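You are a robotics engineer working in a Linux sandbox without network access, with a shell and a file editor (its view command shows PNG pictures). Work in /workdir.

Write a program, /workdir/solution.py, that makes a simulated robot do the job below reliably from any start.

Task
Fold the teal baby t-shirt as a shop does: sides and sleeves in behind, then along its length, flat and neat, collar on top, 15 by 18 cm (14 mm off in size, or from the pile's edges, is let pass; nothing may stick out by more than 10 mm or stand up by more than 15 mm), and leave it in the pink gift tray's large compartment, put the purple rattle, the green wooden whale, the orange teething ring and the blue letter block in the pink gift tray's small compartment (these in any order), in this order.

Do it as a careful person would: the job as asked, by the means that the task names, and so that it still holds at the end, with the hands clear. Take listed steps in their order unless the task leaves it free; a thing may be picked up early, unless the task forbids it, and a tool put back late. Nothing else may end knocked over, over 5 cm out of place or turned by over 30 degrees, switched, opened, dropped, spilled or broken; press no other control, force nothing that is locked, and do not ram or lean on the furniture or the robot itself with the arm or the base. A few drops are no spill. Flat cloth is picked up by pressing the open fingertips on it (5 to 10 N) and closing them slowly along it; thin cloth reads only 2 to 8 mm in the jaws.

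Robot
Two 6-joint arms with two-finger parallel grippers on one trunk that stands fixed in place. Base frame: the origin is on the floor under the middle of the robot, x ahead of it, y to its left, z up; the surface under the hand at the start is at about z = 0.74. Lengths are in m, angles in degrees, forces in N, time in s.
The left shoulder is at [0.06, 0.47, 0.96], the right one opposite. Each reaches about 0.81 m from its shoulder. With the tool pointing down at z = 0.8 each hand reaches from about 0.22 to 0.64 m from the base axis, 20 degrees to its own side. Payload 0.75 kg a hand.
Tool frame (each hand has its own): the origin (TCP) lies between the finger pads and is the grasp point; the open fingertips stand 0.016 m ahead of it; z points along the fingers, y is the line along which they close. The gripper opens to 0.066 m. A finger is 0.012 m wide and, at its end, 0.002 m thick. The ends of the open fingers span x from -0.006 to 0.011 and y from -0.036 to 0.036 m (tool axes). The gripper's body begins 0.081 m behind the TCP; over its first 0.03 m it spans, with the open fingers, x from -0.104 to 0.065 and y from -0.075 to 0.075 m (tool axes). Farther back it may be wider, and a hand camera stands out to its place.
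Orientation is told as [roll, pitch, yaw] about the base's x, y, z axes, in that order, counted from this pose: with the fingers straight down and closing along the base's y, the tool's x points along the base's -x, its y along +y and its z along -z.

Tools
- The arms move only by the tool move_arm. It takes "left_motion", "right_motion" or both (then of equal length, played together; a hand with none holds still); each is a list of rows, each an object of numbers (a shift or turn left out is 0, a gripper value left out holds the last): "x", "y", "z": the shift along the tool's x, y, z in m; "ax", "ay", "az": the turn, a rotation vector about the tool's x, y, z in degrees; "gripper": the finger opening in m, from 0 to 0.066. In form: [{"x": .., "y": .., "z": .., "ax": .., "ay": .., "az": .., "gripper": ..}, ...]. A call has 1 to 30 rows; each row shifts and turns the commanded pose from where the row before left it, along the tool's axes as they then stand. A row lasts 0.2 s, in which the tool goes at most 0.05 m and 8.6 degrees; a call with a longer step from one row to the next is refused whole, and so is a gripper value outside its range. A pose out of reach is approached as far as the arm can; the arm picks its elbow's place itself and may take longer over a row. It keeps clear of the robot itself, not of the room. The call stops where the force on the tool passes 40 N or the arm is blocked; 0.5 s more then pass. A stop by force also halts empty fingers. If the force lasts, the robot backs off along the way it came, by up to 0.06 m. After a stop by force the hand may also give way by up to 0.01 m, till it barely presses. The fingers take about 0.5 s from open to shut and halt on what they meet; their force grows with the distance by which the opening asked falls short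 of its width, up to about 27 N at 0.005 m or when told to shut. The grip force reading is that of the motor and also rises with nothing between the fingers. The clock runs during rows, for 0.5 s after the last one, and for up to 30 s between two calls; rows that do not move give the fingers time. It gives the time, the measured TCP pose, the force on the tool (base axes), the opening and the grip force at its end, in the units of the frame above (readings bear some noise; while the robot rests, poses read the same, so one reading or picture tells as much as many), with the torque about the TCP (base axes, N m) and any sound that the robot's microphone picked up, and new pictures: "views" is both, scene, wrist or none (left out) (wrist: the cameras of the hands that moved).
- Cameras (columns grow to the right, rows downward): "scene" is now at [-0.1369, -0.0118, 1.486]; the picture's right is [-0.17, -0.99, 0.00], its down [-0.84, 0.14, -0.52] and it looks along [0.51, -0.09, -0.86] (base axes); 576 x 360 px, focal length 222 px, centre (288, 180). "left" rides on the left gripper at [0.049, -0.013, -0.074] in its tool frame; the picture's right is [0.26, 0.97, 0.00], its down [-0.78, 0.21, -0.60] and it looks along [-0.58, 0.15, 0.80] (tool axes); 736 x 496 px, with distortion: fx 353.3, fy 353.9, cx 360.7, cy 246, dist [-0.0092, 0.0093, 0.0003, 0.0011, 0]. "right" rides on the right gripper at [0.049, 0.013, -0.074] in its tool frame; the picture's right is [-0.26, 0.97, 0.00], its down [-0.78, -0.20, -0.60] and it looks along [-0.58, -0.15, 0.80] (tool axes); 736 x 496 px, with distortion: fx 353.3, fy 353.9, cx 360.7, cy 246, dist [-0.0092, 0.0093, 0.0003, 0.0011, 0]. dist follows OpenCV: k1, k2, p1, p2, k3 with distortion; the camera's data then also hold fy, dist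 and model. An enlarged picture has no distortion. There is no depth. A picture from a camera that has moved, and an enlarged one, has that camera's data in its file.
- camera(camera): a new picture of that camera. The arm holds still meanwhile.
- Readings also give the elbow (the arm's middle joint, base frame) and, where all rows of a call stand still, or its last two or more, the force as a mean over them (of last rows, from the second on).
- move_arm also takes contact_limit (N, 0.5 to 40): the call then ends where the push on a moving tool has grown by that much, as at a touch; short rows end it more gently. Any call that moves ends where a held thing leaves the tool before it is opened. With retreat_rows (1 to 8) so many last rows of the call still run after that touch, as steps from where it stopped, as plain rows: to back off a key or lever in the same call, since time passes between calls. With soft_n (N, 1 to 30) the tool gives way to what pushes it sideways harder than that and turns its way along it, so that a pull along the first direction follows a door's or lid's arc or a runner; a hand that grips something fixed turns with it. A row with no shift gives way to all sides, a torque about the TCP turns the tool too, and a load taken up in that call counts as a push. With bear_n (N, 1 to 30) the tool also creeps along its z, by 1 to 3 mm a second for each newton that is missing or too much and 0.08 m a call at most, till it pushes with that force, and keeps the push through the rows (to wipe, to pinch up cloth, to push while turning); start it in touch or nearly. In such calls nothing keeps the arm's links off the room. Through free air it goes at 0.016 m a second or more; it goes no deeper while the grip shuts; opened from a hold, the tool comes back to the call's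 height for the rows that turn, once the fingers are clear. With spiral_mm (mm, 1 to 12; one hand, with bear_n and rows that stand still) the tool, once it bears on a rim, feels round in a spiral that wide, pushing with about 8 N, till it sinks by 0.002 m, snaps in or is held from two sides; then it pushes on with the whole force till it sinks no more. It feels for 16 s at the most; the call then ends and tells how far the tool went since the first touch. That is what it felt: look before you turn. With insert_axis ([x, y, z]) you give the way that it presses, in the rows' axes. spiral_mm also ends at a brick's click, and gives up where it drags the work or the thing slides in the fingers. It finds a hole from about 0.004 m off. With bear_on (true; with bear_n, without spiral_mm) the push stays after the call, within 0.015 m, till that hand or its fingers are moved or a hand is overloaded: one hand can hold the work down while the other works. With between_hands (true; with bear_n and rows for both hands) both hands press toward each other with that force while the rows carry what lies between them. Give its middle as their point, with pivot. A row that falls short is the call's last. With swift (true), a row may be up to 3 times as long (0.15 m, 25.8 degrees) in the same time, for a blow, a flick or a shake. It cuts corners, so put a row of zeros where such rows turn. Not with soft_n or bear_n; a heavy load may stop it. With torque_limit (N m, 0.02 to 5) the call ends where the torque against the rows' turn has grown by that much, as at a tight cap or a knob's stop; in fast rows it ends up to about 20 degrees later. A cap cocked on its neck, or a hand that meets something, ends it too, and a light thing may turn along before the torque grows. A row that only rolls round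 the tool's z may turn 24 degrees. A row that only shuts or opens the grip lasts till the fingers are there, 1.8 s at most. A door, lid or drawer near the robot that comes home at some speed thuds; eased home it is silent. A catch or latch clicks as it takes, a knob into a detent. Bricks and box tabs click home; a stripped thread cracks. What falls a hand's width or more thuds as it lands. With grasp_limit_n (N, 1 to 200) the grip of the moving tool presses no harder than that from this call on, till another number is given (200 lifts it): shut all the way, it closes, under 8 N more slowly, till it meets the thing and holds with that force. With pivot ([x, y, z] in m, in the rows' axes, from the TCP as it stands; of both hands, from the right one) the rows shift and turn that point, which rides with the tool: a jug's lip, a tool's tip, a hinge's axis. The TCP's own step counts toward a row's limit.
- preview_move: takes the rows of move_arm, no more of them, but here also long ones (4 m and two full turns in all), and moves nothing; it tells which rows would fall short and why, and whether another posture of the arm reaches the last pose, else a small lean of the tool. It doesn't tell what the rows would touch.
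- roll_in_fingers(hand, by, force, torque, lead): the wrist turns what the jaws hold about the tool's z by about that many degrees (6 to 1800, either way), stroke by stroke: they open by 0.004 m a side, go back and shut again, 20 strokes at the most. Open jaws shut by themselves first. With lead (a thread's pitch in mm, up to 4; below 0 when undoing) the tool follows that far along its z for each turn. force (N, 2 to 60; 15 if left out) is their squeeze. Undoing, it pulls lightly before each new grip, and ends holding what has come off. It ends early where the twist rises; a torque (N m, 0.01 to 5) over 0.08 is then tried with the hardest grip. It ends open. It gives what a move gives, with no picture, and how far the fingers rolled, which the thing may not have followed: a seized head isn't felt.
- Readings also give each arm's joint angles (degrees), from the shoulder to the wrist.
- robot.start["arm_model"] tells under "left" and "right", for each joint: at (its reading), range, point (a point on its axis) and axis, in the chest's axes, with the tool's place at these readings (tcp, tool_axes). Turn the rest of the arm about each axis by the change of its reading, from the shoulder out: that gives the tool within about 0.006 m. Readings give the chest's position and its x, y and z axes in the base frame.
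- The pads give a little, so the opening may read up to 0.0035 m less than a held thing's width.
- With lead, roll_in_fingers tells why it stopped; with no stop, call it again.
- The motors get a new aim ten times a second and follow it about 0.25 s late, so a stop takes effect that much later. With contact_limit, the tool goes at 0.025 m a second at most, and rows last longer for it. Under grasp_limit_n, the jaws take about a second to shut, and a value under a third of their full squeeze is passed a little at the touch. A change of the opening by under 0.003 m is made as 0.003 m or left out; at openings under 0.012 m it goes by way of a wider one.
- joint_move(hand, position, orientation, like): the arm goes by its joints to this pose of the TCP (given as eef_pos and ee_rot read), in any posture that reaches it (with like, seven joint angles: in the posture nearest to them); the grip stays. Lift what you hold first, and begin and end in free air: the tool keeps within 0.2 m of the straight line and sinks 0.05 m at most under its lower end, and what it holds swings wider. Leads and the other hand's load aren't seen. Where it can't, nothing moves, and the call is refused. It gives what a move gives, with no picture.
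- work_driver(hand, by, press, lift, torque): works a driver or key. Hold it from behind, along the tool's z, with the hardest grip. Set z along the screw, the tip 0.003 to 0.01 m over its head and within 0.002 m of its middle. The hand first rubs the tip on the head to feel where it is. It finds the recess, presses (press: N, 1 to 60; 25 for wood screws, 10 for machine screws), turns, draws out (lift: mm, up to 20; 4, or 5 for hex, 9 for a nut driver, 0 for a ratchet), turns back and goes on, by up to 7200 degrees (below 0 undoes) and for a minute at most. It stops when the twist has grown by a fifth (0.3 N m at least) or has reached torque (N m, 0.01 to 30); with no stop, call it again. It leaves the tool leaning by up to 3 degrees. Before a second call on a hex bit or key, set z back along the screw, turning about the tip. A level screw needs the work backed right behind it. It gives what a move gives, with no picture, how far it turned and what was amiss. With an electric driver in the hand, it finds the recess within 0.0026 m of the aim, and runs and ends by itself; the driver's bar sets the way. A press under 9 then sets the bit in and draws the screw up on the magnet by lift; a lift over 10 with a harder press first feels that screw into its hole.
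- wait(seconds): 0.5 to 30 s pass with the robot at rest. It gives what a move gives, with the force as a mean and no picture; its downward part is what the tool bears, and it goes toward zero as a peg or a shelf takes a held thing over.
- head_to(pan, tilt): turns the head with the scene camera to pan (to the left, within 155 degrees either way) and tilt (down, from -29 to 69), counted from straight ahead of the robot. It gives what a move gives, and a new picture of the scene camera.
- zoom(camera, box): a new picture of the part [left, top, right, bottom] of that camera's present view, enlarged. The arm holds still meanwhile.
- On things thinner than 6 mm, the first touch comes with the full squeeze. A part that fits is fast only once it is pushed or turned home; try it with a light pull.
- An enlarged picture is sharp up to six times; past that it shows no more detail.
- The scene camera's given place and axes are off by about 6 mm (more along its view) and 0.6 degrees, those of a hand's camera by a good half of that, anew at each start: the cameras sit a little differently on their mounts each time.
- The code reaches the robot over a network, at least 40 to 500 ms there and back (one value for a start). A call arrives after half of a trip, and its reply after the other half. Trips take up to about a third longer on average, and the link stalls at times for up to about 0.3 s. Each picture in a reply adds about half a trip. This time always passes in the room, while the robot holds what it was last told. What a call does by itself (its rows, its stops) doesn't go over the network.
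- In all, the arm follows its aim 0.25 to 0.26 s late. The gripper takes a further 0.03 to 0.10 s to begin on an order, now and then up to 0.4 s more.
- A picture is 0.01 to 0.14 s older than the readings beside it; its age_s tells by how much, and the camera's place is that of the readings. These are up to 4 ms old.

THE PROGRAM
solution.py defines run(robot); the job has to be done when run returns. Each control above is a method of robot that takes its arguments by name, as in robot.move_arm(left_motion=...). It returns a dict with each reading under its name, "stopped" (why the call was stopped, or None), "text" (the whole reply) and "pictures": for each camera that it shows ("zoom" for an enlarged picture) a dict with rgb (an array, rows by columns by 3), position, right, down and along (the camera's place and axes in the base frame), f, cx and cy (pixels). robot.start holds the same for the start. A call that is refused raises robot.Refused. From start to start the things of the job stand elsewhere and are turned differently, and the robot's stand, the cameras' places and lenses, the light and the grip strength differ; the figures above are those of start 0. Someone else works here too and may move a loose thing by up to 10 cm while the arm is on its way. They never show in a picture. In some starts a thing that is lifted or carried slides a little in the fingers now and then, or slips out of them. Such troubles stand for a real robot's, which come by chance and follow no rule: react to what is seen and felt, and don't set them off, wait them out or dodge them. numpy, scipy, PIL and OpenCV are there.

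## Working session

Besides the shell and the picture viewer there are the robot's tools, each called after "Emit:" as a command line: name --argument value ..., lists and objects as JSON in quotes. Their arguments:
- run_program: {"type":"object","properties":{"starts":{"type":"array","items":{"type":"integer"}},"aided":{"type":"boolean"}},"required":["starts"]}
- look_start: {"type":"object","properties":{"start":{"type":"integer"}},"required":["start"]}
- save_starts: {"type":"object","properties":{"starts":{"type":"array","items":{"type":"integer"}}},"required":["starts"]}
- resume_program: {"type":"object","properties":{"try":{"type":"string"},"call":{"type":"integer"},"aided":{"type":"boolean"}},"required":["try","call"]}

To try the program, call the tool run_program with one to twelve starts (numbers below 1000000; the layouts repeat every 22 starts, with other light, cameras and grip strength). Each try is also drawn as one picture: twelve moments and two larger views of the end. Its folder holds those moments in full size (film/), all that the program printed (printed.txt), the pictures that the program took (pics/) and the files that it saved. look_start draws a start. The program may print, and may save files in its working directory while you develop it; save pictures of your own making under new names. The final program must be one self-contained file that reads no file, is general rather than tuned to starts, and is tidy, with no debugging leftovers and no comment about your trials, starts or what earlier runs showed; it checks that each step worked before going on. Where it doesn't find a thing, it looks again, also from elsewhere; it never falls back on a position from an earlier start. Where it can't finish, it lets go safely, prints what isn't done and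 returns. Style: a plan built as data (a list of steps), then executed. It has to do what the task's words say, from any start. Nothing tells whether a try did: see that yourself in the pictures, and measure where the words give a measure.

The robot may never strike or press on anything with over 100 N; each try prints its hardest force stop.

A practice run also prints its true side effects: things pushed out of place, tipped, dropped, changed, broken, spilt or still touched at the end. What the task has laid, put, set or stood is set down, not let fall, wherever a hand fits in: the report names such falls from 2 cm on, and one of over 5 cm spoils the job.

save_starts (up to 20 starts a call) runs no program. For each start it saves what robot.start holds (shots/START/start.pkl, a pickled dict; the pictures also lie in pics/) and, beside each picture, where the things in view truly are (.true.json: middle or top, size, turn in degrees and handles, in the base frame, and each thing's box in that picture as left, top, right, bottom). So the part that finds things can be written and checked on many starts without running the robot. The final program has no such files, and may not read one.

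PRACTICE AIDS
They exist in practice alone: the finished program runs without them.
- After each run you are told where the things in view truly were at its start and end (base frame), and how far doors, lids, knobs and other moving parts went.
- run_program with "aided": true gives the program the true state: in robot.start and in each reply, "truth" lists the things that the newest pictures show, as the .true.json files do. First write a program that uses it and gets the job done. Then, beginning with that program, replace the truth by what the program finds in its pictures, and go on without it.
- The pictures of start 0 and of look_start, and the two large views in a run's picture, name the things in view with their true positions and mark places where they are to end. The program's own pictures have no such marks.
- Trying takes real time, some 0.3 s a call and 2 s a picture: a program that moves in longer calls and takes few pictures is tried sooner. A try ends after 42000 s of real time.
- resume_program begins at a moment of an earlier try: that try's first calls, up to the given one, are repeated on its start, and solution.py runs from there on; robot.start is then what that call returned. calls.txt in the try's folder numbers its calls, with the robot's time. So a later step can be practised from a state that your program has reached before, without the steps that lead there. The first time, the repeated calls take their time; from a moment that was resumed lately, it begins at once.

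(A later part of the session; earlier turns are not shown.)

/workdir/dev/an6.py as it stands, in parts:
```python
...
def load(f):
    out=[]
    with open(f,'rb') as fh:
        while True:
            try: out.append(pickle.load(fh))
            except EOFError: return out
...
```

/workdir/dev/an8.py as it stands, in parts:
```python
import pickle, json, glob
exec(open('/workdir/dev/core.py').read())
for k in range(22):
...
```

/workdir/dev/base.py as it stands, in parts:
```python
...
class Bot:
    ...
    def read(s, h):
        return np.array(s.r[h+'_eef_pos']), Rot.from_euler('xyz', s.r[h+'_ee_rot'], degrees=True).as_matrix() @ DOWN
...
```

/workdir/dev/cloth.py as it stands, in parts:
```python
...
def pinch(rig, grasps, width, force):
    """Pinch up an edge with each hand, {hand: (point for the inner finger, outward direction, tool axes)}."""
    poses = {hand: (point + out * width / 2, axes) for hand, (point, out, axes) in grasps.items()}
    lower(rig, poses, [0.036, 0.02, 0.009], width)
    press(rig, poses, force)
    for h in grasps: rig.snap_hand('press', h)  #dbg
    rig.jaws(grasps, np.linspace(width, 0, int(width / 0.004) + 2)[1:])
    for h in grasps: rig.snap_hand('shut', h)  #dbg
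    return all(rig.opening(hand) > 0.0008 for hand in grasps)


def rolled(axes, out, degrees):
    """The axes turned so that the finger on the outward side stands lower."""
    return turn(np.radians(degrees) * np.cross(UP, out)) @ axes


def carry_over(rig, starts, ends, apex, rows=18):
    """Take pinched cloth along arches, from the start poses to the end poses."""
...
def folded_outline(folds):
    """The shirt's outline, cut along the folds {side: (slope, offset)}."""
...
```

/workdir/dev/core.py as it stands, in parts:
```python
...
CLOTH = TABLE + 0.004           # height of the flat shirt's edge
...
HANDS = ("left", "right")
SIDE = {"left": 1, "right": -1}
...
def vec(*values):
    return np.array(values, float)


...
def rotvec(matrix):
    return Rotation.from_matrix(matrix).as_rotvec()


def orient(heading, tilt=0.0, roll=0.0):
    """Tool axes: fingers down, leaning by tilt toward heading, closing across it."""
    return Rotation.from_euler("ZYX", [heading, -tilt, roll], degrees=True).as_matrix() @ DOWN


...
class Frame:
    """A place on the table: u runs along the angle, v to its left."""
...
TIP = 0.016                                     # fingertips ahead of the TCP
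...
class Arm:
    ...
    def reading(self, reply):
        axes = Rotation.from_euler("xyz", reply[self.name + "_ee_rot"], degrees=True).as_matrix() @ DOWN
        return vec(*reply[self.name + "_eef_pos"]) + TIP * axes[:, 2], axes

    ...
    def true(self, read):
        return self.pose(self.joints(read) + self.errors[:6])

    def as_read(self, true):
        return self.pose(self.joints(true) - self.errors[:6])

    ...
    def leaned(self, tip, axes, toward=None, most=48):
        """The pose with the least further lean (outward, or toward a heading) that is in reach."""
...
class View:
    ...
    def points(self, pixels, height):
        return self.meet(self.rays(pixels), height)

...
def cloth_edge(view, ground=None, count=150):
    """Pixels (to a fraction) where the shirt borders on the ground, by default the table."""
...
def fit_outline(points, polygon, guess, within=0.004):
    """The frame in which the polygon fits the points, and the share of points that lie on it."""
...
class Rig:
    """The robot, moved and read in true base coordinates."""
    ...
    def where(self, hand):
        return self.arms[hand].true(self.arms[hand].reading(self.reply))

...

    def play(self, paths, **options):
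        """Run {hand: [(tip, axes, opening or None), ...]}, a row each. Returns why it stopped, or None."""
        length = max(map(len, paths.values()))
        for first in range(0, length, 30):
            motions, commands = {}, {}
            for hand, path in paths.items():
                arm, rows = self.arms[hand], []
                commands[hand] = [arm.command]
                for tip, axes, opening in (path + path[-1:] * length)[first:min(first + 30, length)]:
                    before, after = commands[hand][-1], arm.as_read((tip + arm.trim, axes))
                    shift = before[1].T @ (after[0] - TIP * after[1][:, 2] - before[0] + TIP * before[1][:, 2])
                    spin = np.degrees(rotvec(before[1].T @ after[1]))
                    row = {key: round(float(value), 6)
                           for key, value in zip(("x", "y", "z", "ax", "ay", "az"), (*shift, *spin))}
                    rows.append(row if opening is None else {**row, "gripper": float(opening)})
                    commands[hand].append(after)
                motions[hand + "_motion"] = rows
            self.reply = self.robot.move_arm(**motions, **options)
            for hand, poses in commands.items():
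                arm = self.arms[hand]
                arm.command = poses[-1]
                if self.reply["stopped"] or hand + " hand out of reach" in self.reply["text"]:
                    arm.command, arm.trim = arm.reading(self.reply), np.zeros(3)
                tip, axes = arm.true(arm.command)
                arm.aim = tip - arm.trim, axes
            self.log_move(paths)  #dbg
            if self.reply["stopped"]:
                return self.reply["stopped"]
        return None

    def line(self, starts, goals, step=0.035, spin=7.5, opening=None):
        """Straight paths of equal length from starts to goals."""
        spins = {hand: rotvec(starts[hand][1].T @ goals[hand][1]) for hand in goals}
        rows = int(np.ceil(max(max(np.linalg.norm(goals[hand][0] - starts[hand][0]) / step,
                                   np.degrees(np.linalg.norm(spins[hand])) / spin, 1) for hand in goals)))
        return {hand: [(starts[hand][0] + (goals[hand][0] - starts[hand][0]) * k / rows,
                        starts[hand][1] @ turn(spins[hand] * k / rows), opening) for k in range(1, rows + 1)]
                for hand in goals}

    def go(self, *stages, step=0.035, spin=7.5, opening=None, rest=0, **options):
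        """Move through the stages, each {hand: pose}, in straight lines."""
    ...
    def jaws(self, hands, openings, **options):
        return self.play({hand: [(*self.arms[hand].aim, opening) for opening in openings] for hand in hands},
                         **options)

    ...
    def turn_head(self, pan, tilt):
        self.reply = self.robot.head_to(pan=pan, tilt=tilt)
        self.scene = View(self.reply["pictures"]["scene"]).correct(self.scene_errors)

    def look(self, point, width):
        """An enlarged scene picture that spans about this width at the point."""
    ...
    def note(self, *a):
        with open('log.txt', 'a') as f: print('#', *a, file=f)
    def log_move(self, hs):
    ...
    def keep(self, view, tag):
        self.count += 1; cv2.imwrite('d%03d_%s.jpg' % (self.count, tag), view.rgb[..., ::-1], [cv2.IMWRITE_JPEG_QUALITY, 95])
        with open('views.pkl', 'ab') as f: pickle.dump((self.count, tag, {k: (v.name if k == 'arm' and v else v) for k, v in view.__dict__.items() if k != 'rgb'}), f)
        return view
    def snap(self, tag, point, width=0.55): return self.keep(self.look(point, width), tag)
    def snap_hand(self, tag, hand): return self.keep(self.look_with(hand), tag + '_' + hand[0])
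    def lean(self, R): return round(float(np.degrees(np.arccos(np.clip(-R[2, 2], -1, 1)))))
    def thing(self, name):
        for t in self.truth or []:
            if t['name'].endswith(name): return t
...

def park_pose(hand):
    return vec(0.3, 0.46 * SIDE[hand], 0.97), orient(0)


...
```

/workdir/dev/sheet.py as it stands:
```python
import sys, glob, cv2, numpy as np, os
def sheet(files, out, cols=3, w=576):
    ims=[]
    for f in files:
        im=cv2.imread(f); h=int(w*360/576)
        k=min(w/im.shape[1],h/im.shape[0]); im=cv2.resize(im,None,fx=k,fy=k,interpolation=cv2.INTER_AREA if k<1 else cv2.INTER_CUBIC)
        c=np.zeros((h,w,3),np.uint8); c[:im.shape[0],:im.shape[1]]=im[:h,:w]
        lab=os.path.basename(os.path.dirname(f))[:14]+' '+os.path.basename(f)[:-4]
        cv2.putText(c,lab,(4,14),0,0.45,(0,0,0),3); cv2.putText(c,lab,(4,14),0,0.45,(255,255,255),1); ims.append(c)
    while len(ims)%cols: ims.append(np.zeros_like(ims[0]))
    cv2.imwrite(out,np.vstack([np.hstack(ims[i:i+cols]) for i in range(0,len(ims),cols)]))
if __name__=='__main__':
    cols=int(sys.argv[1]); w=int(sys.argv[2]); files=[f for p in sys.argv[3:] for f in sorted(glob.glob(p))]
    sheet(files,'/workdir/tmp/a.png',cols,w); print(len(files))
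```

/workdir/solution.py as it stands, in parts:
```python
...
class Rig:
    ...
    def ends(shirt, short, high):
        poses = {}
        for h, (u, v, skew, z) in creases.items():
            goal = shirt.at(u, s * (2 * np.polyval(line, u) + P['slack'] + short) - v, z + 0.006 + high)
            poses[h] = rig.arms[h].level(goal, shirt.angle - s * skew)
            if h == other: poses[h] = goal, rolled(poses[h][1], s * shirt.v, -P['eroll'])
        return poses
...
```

View /workdir/tmp/a.png

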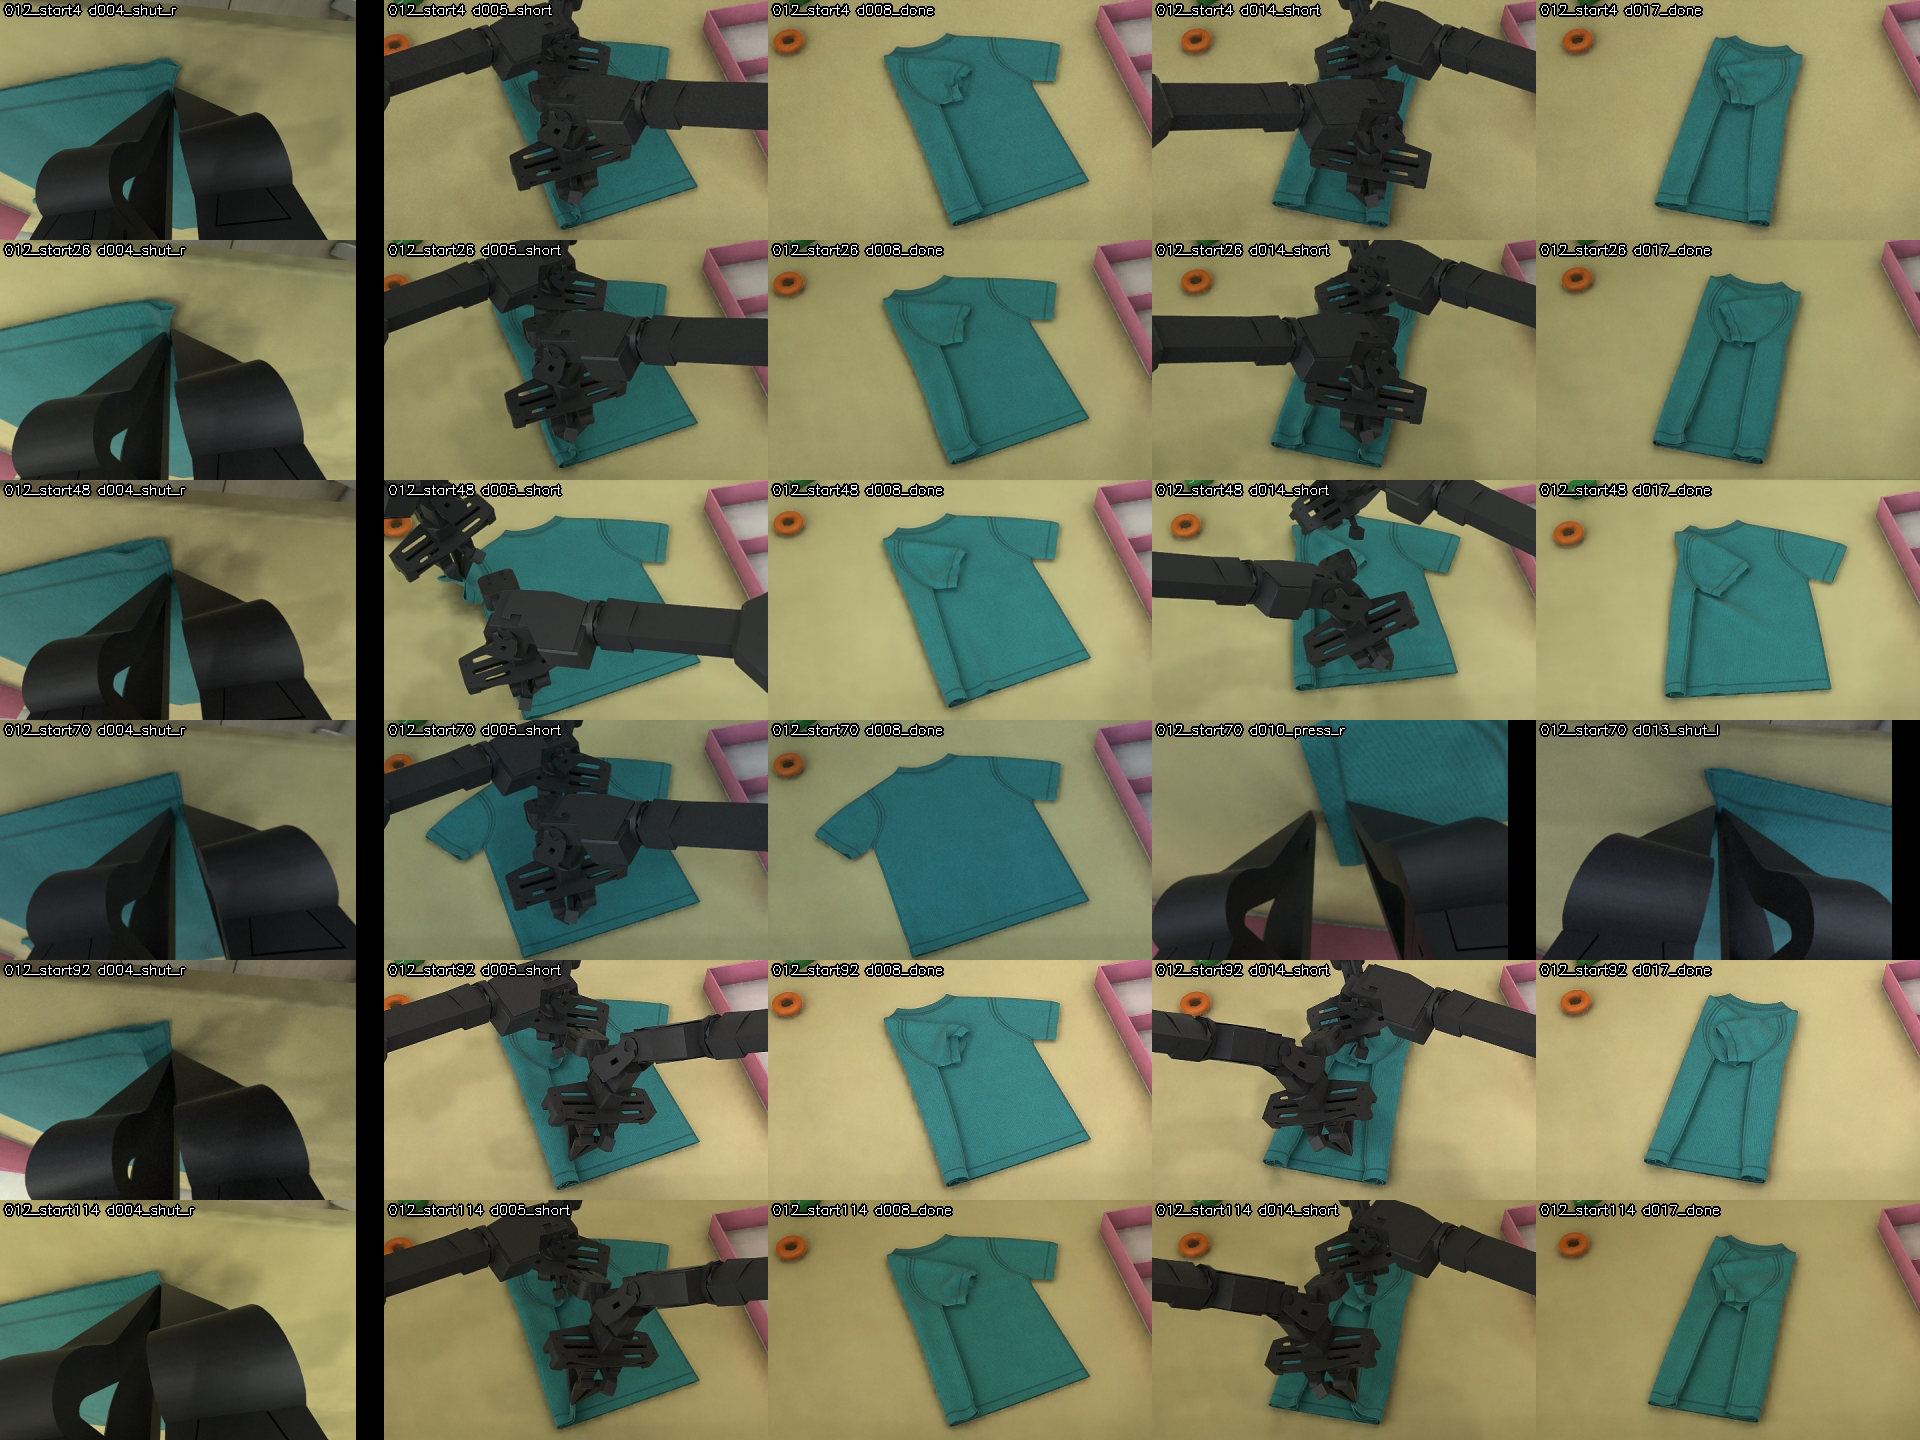

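```bash
cd /workdir && grep -oE '^[a-z_]+ +w[0-9]+ t[0-9.]+' runs/012_start114/log.txt | tail -n +14 | awk '{printf "%s %s %s; ", substr($1,1,5),$2,$3}'; A=""; for k in 4 26 92 114; do d=runs/012_start$k; A="$A $d/d002* $d/d007* $d/d011* $d/d013* $d/d016*"; done; python3 dev/sheet.py 5 384 $A
```

```text
lower w41 t39.7; lower w43 t40.8; press w69 t42.8; slide w117 t45.2; slide w130 t46.0; withd w149 t47.8; withd w151 t51.4; lower w154 t55.8; lower w155 t56.8; lower w156 t57.9; press w181 t59.7; pinch w238 t61.9; carry w276 t63.2; carry w420 t67.4; fold_ w465 t68.8; fold_ w494 t70.3; withd w509 t71.9; withd w512 t76.1; lower w515 t79.8; lower w515 t80.8; press w536 t82.8; slide w601 t86.3; slide w614 t87.1; withd w631 t88.9; withd w633 t92.6; lower w636 t97.0; lower w637 t97.9; lower w641 t98.9; press w663 t100.9; pinch w756 t108.6; carry w780 t110.5; carry w827 t114.5; fold_ w838 t115.8; fold_ w852 t117.4; withd w864 t118.9; withd w867 t123.1; 20
```

View /workdir/tmp/a.png

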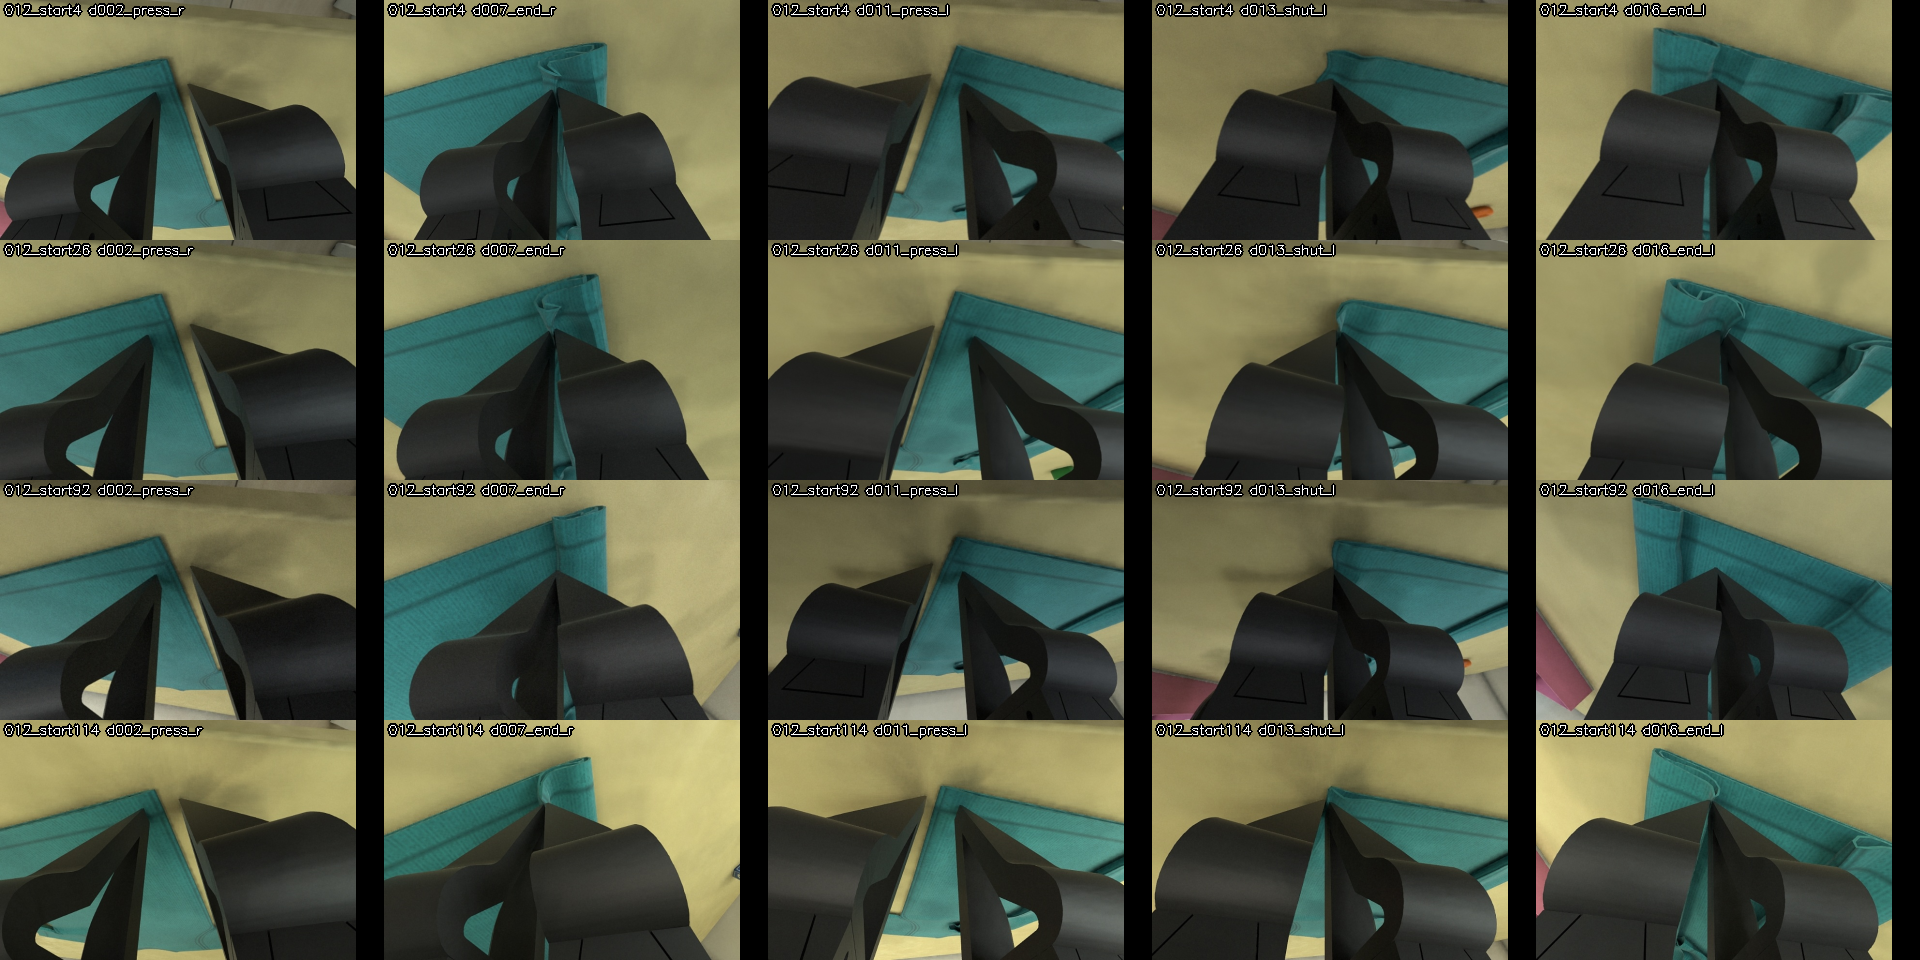

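```bash
cd /workdir && for k in 4 26 48 92 114; do echo -n "$k: "; grep -E '^(pinch|carry|fold_)' runs/012_start$k/log.txt | sed -E 's/^(.)[a-z_]+ +w[0-9]+ t[0-9.]+/\1/; s/\| ([lr]) \[[^]]*\] e\[[^]]*\] r\[[^]]*\] F\[[^]]*\]//g' | cut -c1-28 | tr '\n' ';'; echo; done; grep -A3 'held thing' runs/012_start70/calls.txt | cut -c1-600 | head -8; grep 'held thing' runs/012_start70/log.txt | cut -c150-500
```

```text
4: p  o2.4 g22  o2.2 g26 ;c  o2.3 g22  o2.0 g26 ;c  o2.3 g23  o2.0 g26 ;f  o2.3 g23  o1.9 g26 ;f  o24.4 g0  o23.9 g0 ;p  o2.3 g26  o0.0 g21 ;c  o2.3 g26  o0.0 g20 ;c  o2.3 g27  o0.0 g21 ;f  o2.3 g26  o0.0 g20 ;f  o24.2 g0  o23.9 g0 ;
26: p  o4.8 g3  o2.4 g10 ;c  o2.4 g22  o2.4 g9 ;c  o2.4 g22  o2.4 g9 ;f  o2.4 g22  o2.4 g9 ;f  o24.4 g0  o24.0 g0 ;p  o5.2 g0  o3.6 g1 stopped ;c  o3.2 g1  o3.2 g1 ;c  o3.2 g1  o3.2 g0 ;f  o3.2 g1  o3.2 g1 ;f  o24.4 g0  o24.0 g0 ;
48: p  o2.4 g24  o4.6 g2 ;c  o2.4 g24  o0.0 g19 ;c  o2.4 g24  o0.0 g19 stoppe;f  o2.4 g24  o0.0 g19  left ;f  o24.2 g0  o24.0 g0 ;p  o0.0 g18  o0.0 g19 ;c  o0.0 g18  o0.0 g19 ;c  o0.0 g19  o0.0 g19 ;f  o0.0 g19  o0.0 g19 ;f  o24.0 g0  o23.5 g0 ;
92: p  o2.1 g33  o0.0 g26 ;c  o2.1 g32  o0.0 g26 ;c  o2.2 g33  o0.0 g26 ;f  o2.1 g33  o0.0 g26 ;f  o24.2 g0  o23.9 g0 ;p  o4.2 g5  o0.0 g26 ;c  o2.0 g33  o0.0 g26 ;c  o1.8 g33  o0.0 g26 ;f  o1.8 g33  o0.0 g26 ;f  o23.8 g0  o23.9 g0 ;
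114: p  o2.2 g33  o1.2 g24 ;c  o2.2 g32  o1.2 g24 ;c  o2.2 g32  o1.0 g24 ;f  o2.2 g32  o1.0 g23 ;f  o24.1 g0  o24.1 g0 ;p  o4.2 g4  o2.2 g31 ;c  o2.2 g34  o2.0 g30 ;c  o2.2 g33  o1.2 g28 ;f  o2.2 g33  o1.2 g28 ;f  o24.2 g0  o24.2 g0 ;
 (left hand): the held thing left the tool; the commanded pose is now the measured one
```

```bash
cd /workdir && tail -4 runs/012_start114/calls.txt | cut -c1-150; python3 - <<'EOF'
s = open('dev/core.py').read()
# steps of a path are split so that no row is too long, and a stop for a lost hold can be played through
old = s[s.index("    def play(self, paths"):s.index("    def line(self")]
new = '''    def play(self, paths, **options):
        """Run {hand: [(tip, axes, opening or None), ...]}, a row each. Returns why it stopped, or None."""
        length = max(map(len, paths.values()))
        at = {hand: self.arms[hand].aim for hand in paths}
        rows = {hand: [] for hand in paths}
        for k in range(length):
            goals = {hand: path[min(k, len(path) - 1)] for hand, path in paths.items()}
            for hand, part in self.line(at, goals, 0.042, 8).items():
                rows[hand] += [(tip, axes, goals[hand][2]) for tip, axes, _ in part]
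            at = goals
        for first in range(0, len(next(iter(rows.values()))), 30):
            motions, commands = {}, {}
            for hand in paths:
                arm = self.arms[hand]
                commands[hand], motions[hand + "_motion"] = arm.command, []
                for tip, axes, opening in rows[hand][first:first + 30]:
                    before, after = commands[hand], arm.as_read((tip + arm.trim, axes))
                    shift = before[1].T @ (after[0] - TIP * after[1][:, 2] - before[0] + TIP * before[1][:, 2])
                    spin = np.degrees(rotvec(before[1].T @ after[1]))
                    row = {key: round(float(value), 6)
                           for key, value in zip(("x", "y", "z", "ax", "ay", "az"), (*shift, *spin))}
                    motions[hand + "_motion"].append(row if opening is None else {**row, "gripper": float(opening)})
                    commands[hand] = after
            self.reply = self.robot.move_arm(**motions, **options)
            for hand, command in commands.items():
                arm = self.arms[hand]
                arm.command = command
                if self.reply["stopped"] or hand + " hand out of reach" in self.reply["text"]:
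                    arm.command, arm.trim = arm.reading(self.reply), np.zeros(3)
                tip, axes = arm.true(arm.command)
                arm.aim = tip - arm.trim, axes
            self.log_move(paths)  #dbg
            if self.reply["stopped"]:
                return self.reply["stopped"]
        return None

'''
s = s.replace(old, new)
s = s.replace('''def park_pose(hand):''', '''#dbg{
def start_no(): return int(os.getcwd().split('start')[-1].split('_')[0])
def run_no(): return int(os.path.basename(os.getcwd()).split('_')[0])
def restored(robot, folder, pan=0, tilt=52):
    first = pickle.load(open('/workdir/shots/4/start.pkl', 'rb')); now = robot.start
    robot.start = first; rig = Rig(robot); robot.start = now
    recs = []
    with open('/workdir/runs/%s/trace.pkl' % folder, 'rb') as f:
        while True:
            try: recs.append(pickle.load(f))
            except EOFError: break
    rec = [r for r in recs if r[1]['time'] <= now.get('time', 1e9) + 1e-6][-1]
    rig.reply, rig.scene_errors = rec[1], rec[3]
    for h, a in rig.arms.items(): a.command, a.aim, a.trim, a.errors = rec[2][h]
    rig.turn_head(pan, tilt)
    return rig
#dbg}


def park_pose(hand):''')
open('dev/core.py','w').write(s)
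s = open('dev/cloth.py').read()
s = s.replace('''    rig.jaws(grasps, np.linspace(width, 0, int(width / 0.004) + 2)[1:])
''', '''    for _ in range(3):
        start = max(map(rig.opening, grasps))
        if not rig.jaws(grasps, [*np.arange(start - 0.005, 0.008, -0.005), 0.0, 0.0]):
            break
''')
open('dev/cloth.py','w').write(s)
EOF
cat > dev/e9.py <<'EOF'

def find_strip(rig, guess, folds, tag='strip'):
    view = rig.keep(rig.look(guess.at(0.17, 0), 0.6), tag)
    shirt, share = fit_outline(view.points(cloth_edge(view, count=400), CLOTH), folded_outline(folds), guess, 0.006)
    rig.note(tag, shirt, share)
    return shirt

def fold_length(rig, shirt, folds, P):
    a = shirt.angle; grasps, ends = {}, {}
    for h in HANDS:
        s = SIDE[h]; v = s * (np.polyval(folds[s], 0.01) - P['inset'])
        v_end = s * (np.polyval(folds[s], 0.33) - P['inset'])
        axes = orient(a - s * 90, P['tilt'])
        grasps[h] = shirt.at(P['depth'], v, 0.004), -shirt.u, rolled(axes, -shirt.u, P['roll'])
        ends[h] = rig.arms[h].leaned(shirt.at(P['hem'] - P['depth'], v_end, 0.022), axes, a)
    rig.note('tilts', [rig.lean(e[1]) for e in ends.values()])
    pinch(rig, grasps, P['depth'] + P['gap'], P['press'])
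    carry_over(rig, {h: (rig.where(h)[0], g[2]) for h, g in grasps.items()}, ends, P['apex'], 24)
    rig.snap('end', shirt.at(0.25, 0), 0.4)
    for h in grasps: rig.snap_hand('end', h)
    rig.jaws(grasps, [0.014, 0.03, 0.03])
    rig.go({h: rig.arms[h].leaned(rig.arms[h].aim[0] + vec(0, 0.015 * SIDE[h], 0.07), rig.arms[h].aim[1]) for h in HANDS}, step=0.02)
    rig.go({h: park_pose(h) for h in HANDS}, step=0.04)
    rig.snap('done', shirt.at(0.25, 0), 0.4); rig.note(rig.thing('shirt'))

def run(robot):
    rig = restored(robot, '012_start114')
    folds = {1: np.polyfit([0.03, 0.24], [0.084, 0.0749], 1), -1: np.polyfit([0.03, 0.24], [0.0812, 0.0809], 1)}
    shirt = find_strip(rig, Frame(0.2811, 0.0599, -11.5), folds)
    P = dict(depth=0.022, gap=0.007, press=8, roll=8, tilt=28, inset=0.024, hem=0.355, apex=0.65)
    fold_length(rig, shirt, folds, P)
EOF
cat dev/core.py dev/cloth.py dev/e9.py > solution.py; python3 -c "import ast;ast.parse(open('solution.py').read())"
```

```text
78 117.4 s move_arm
79 118.9 s move_arm
80 123.1 s move_arm
81 123.2 s zoom
```

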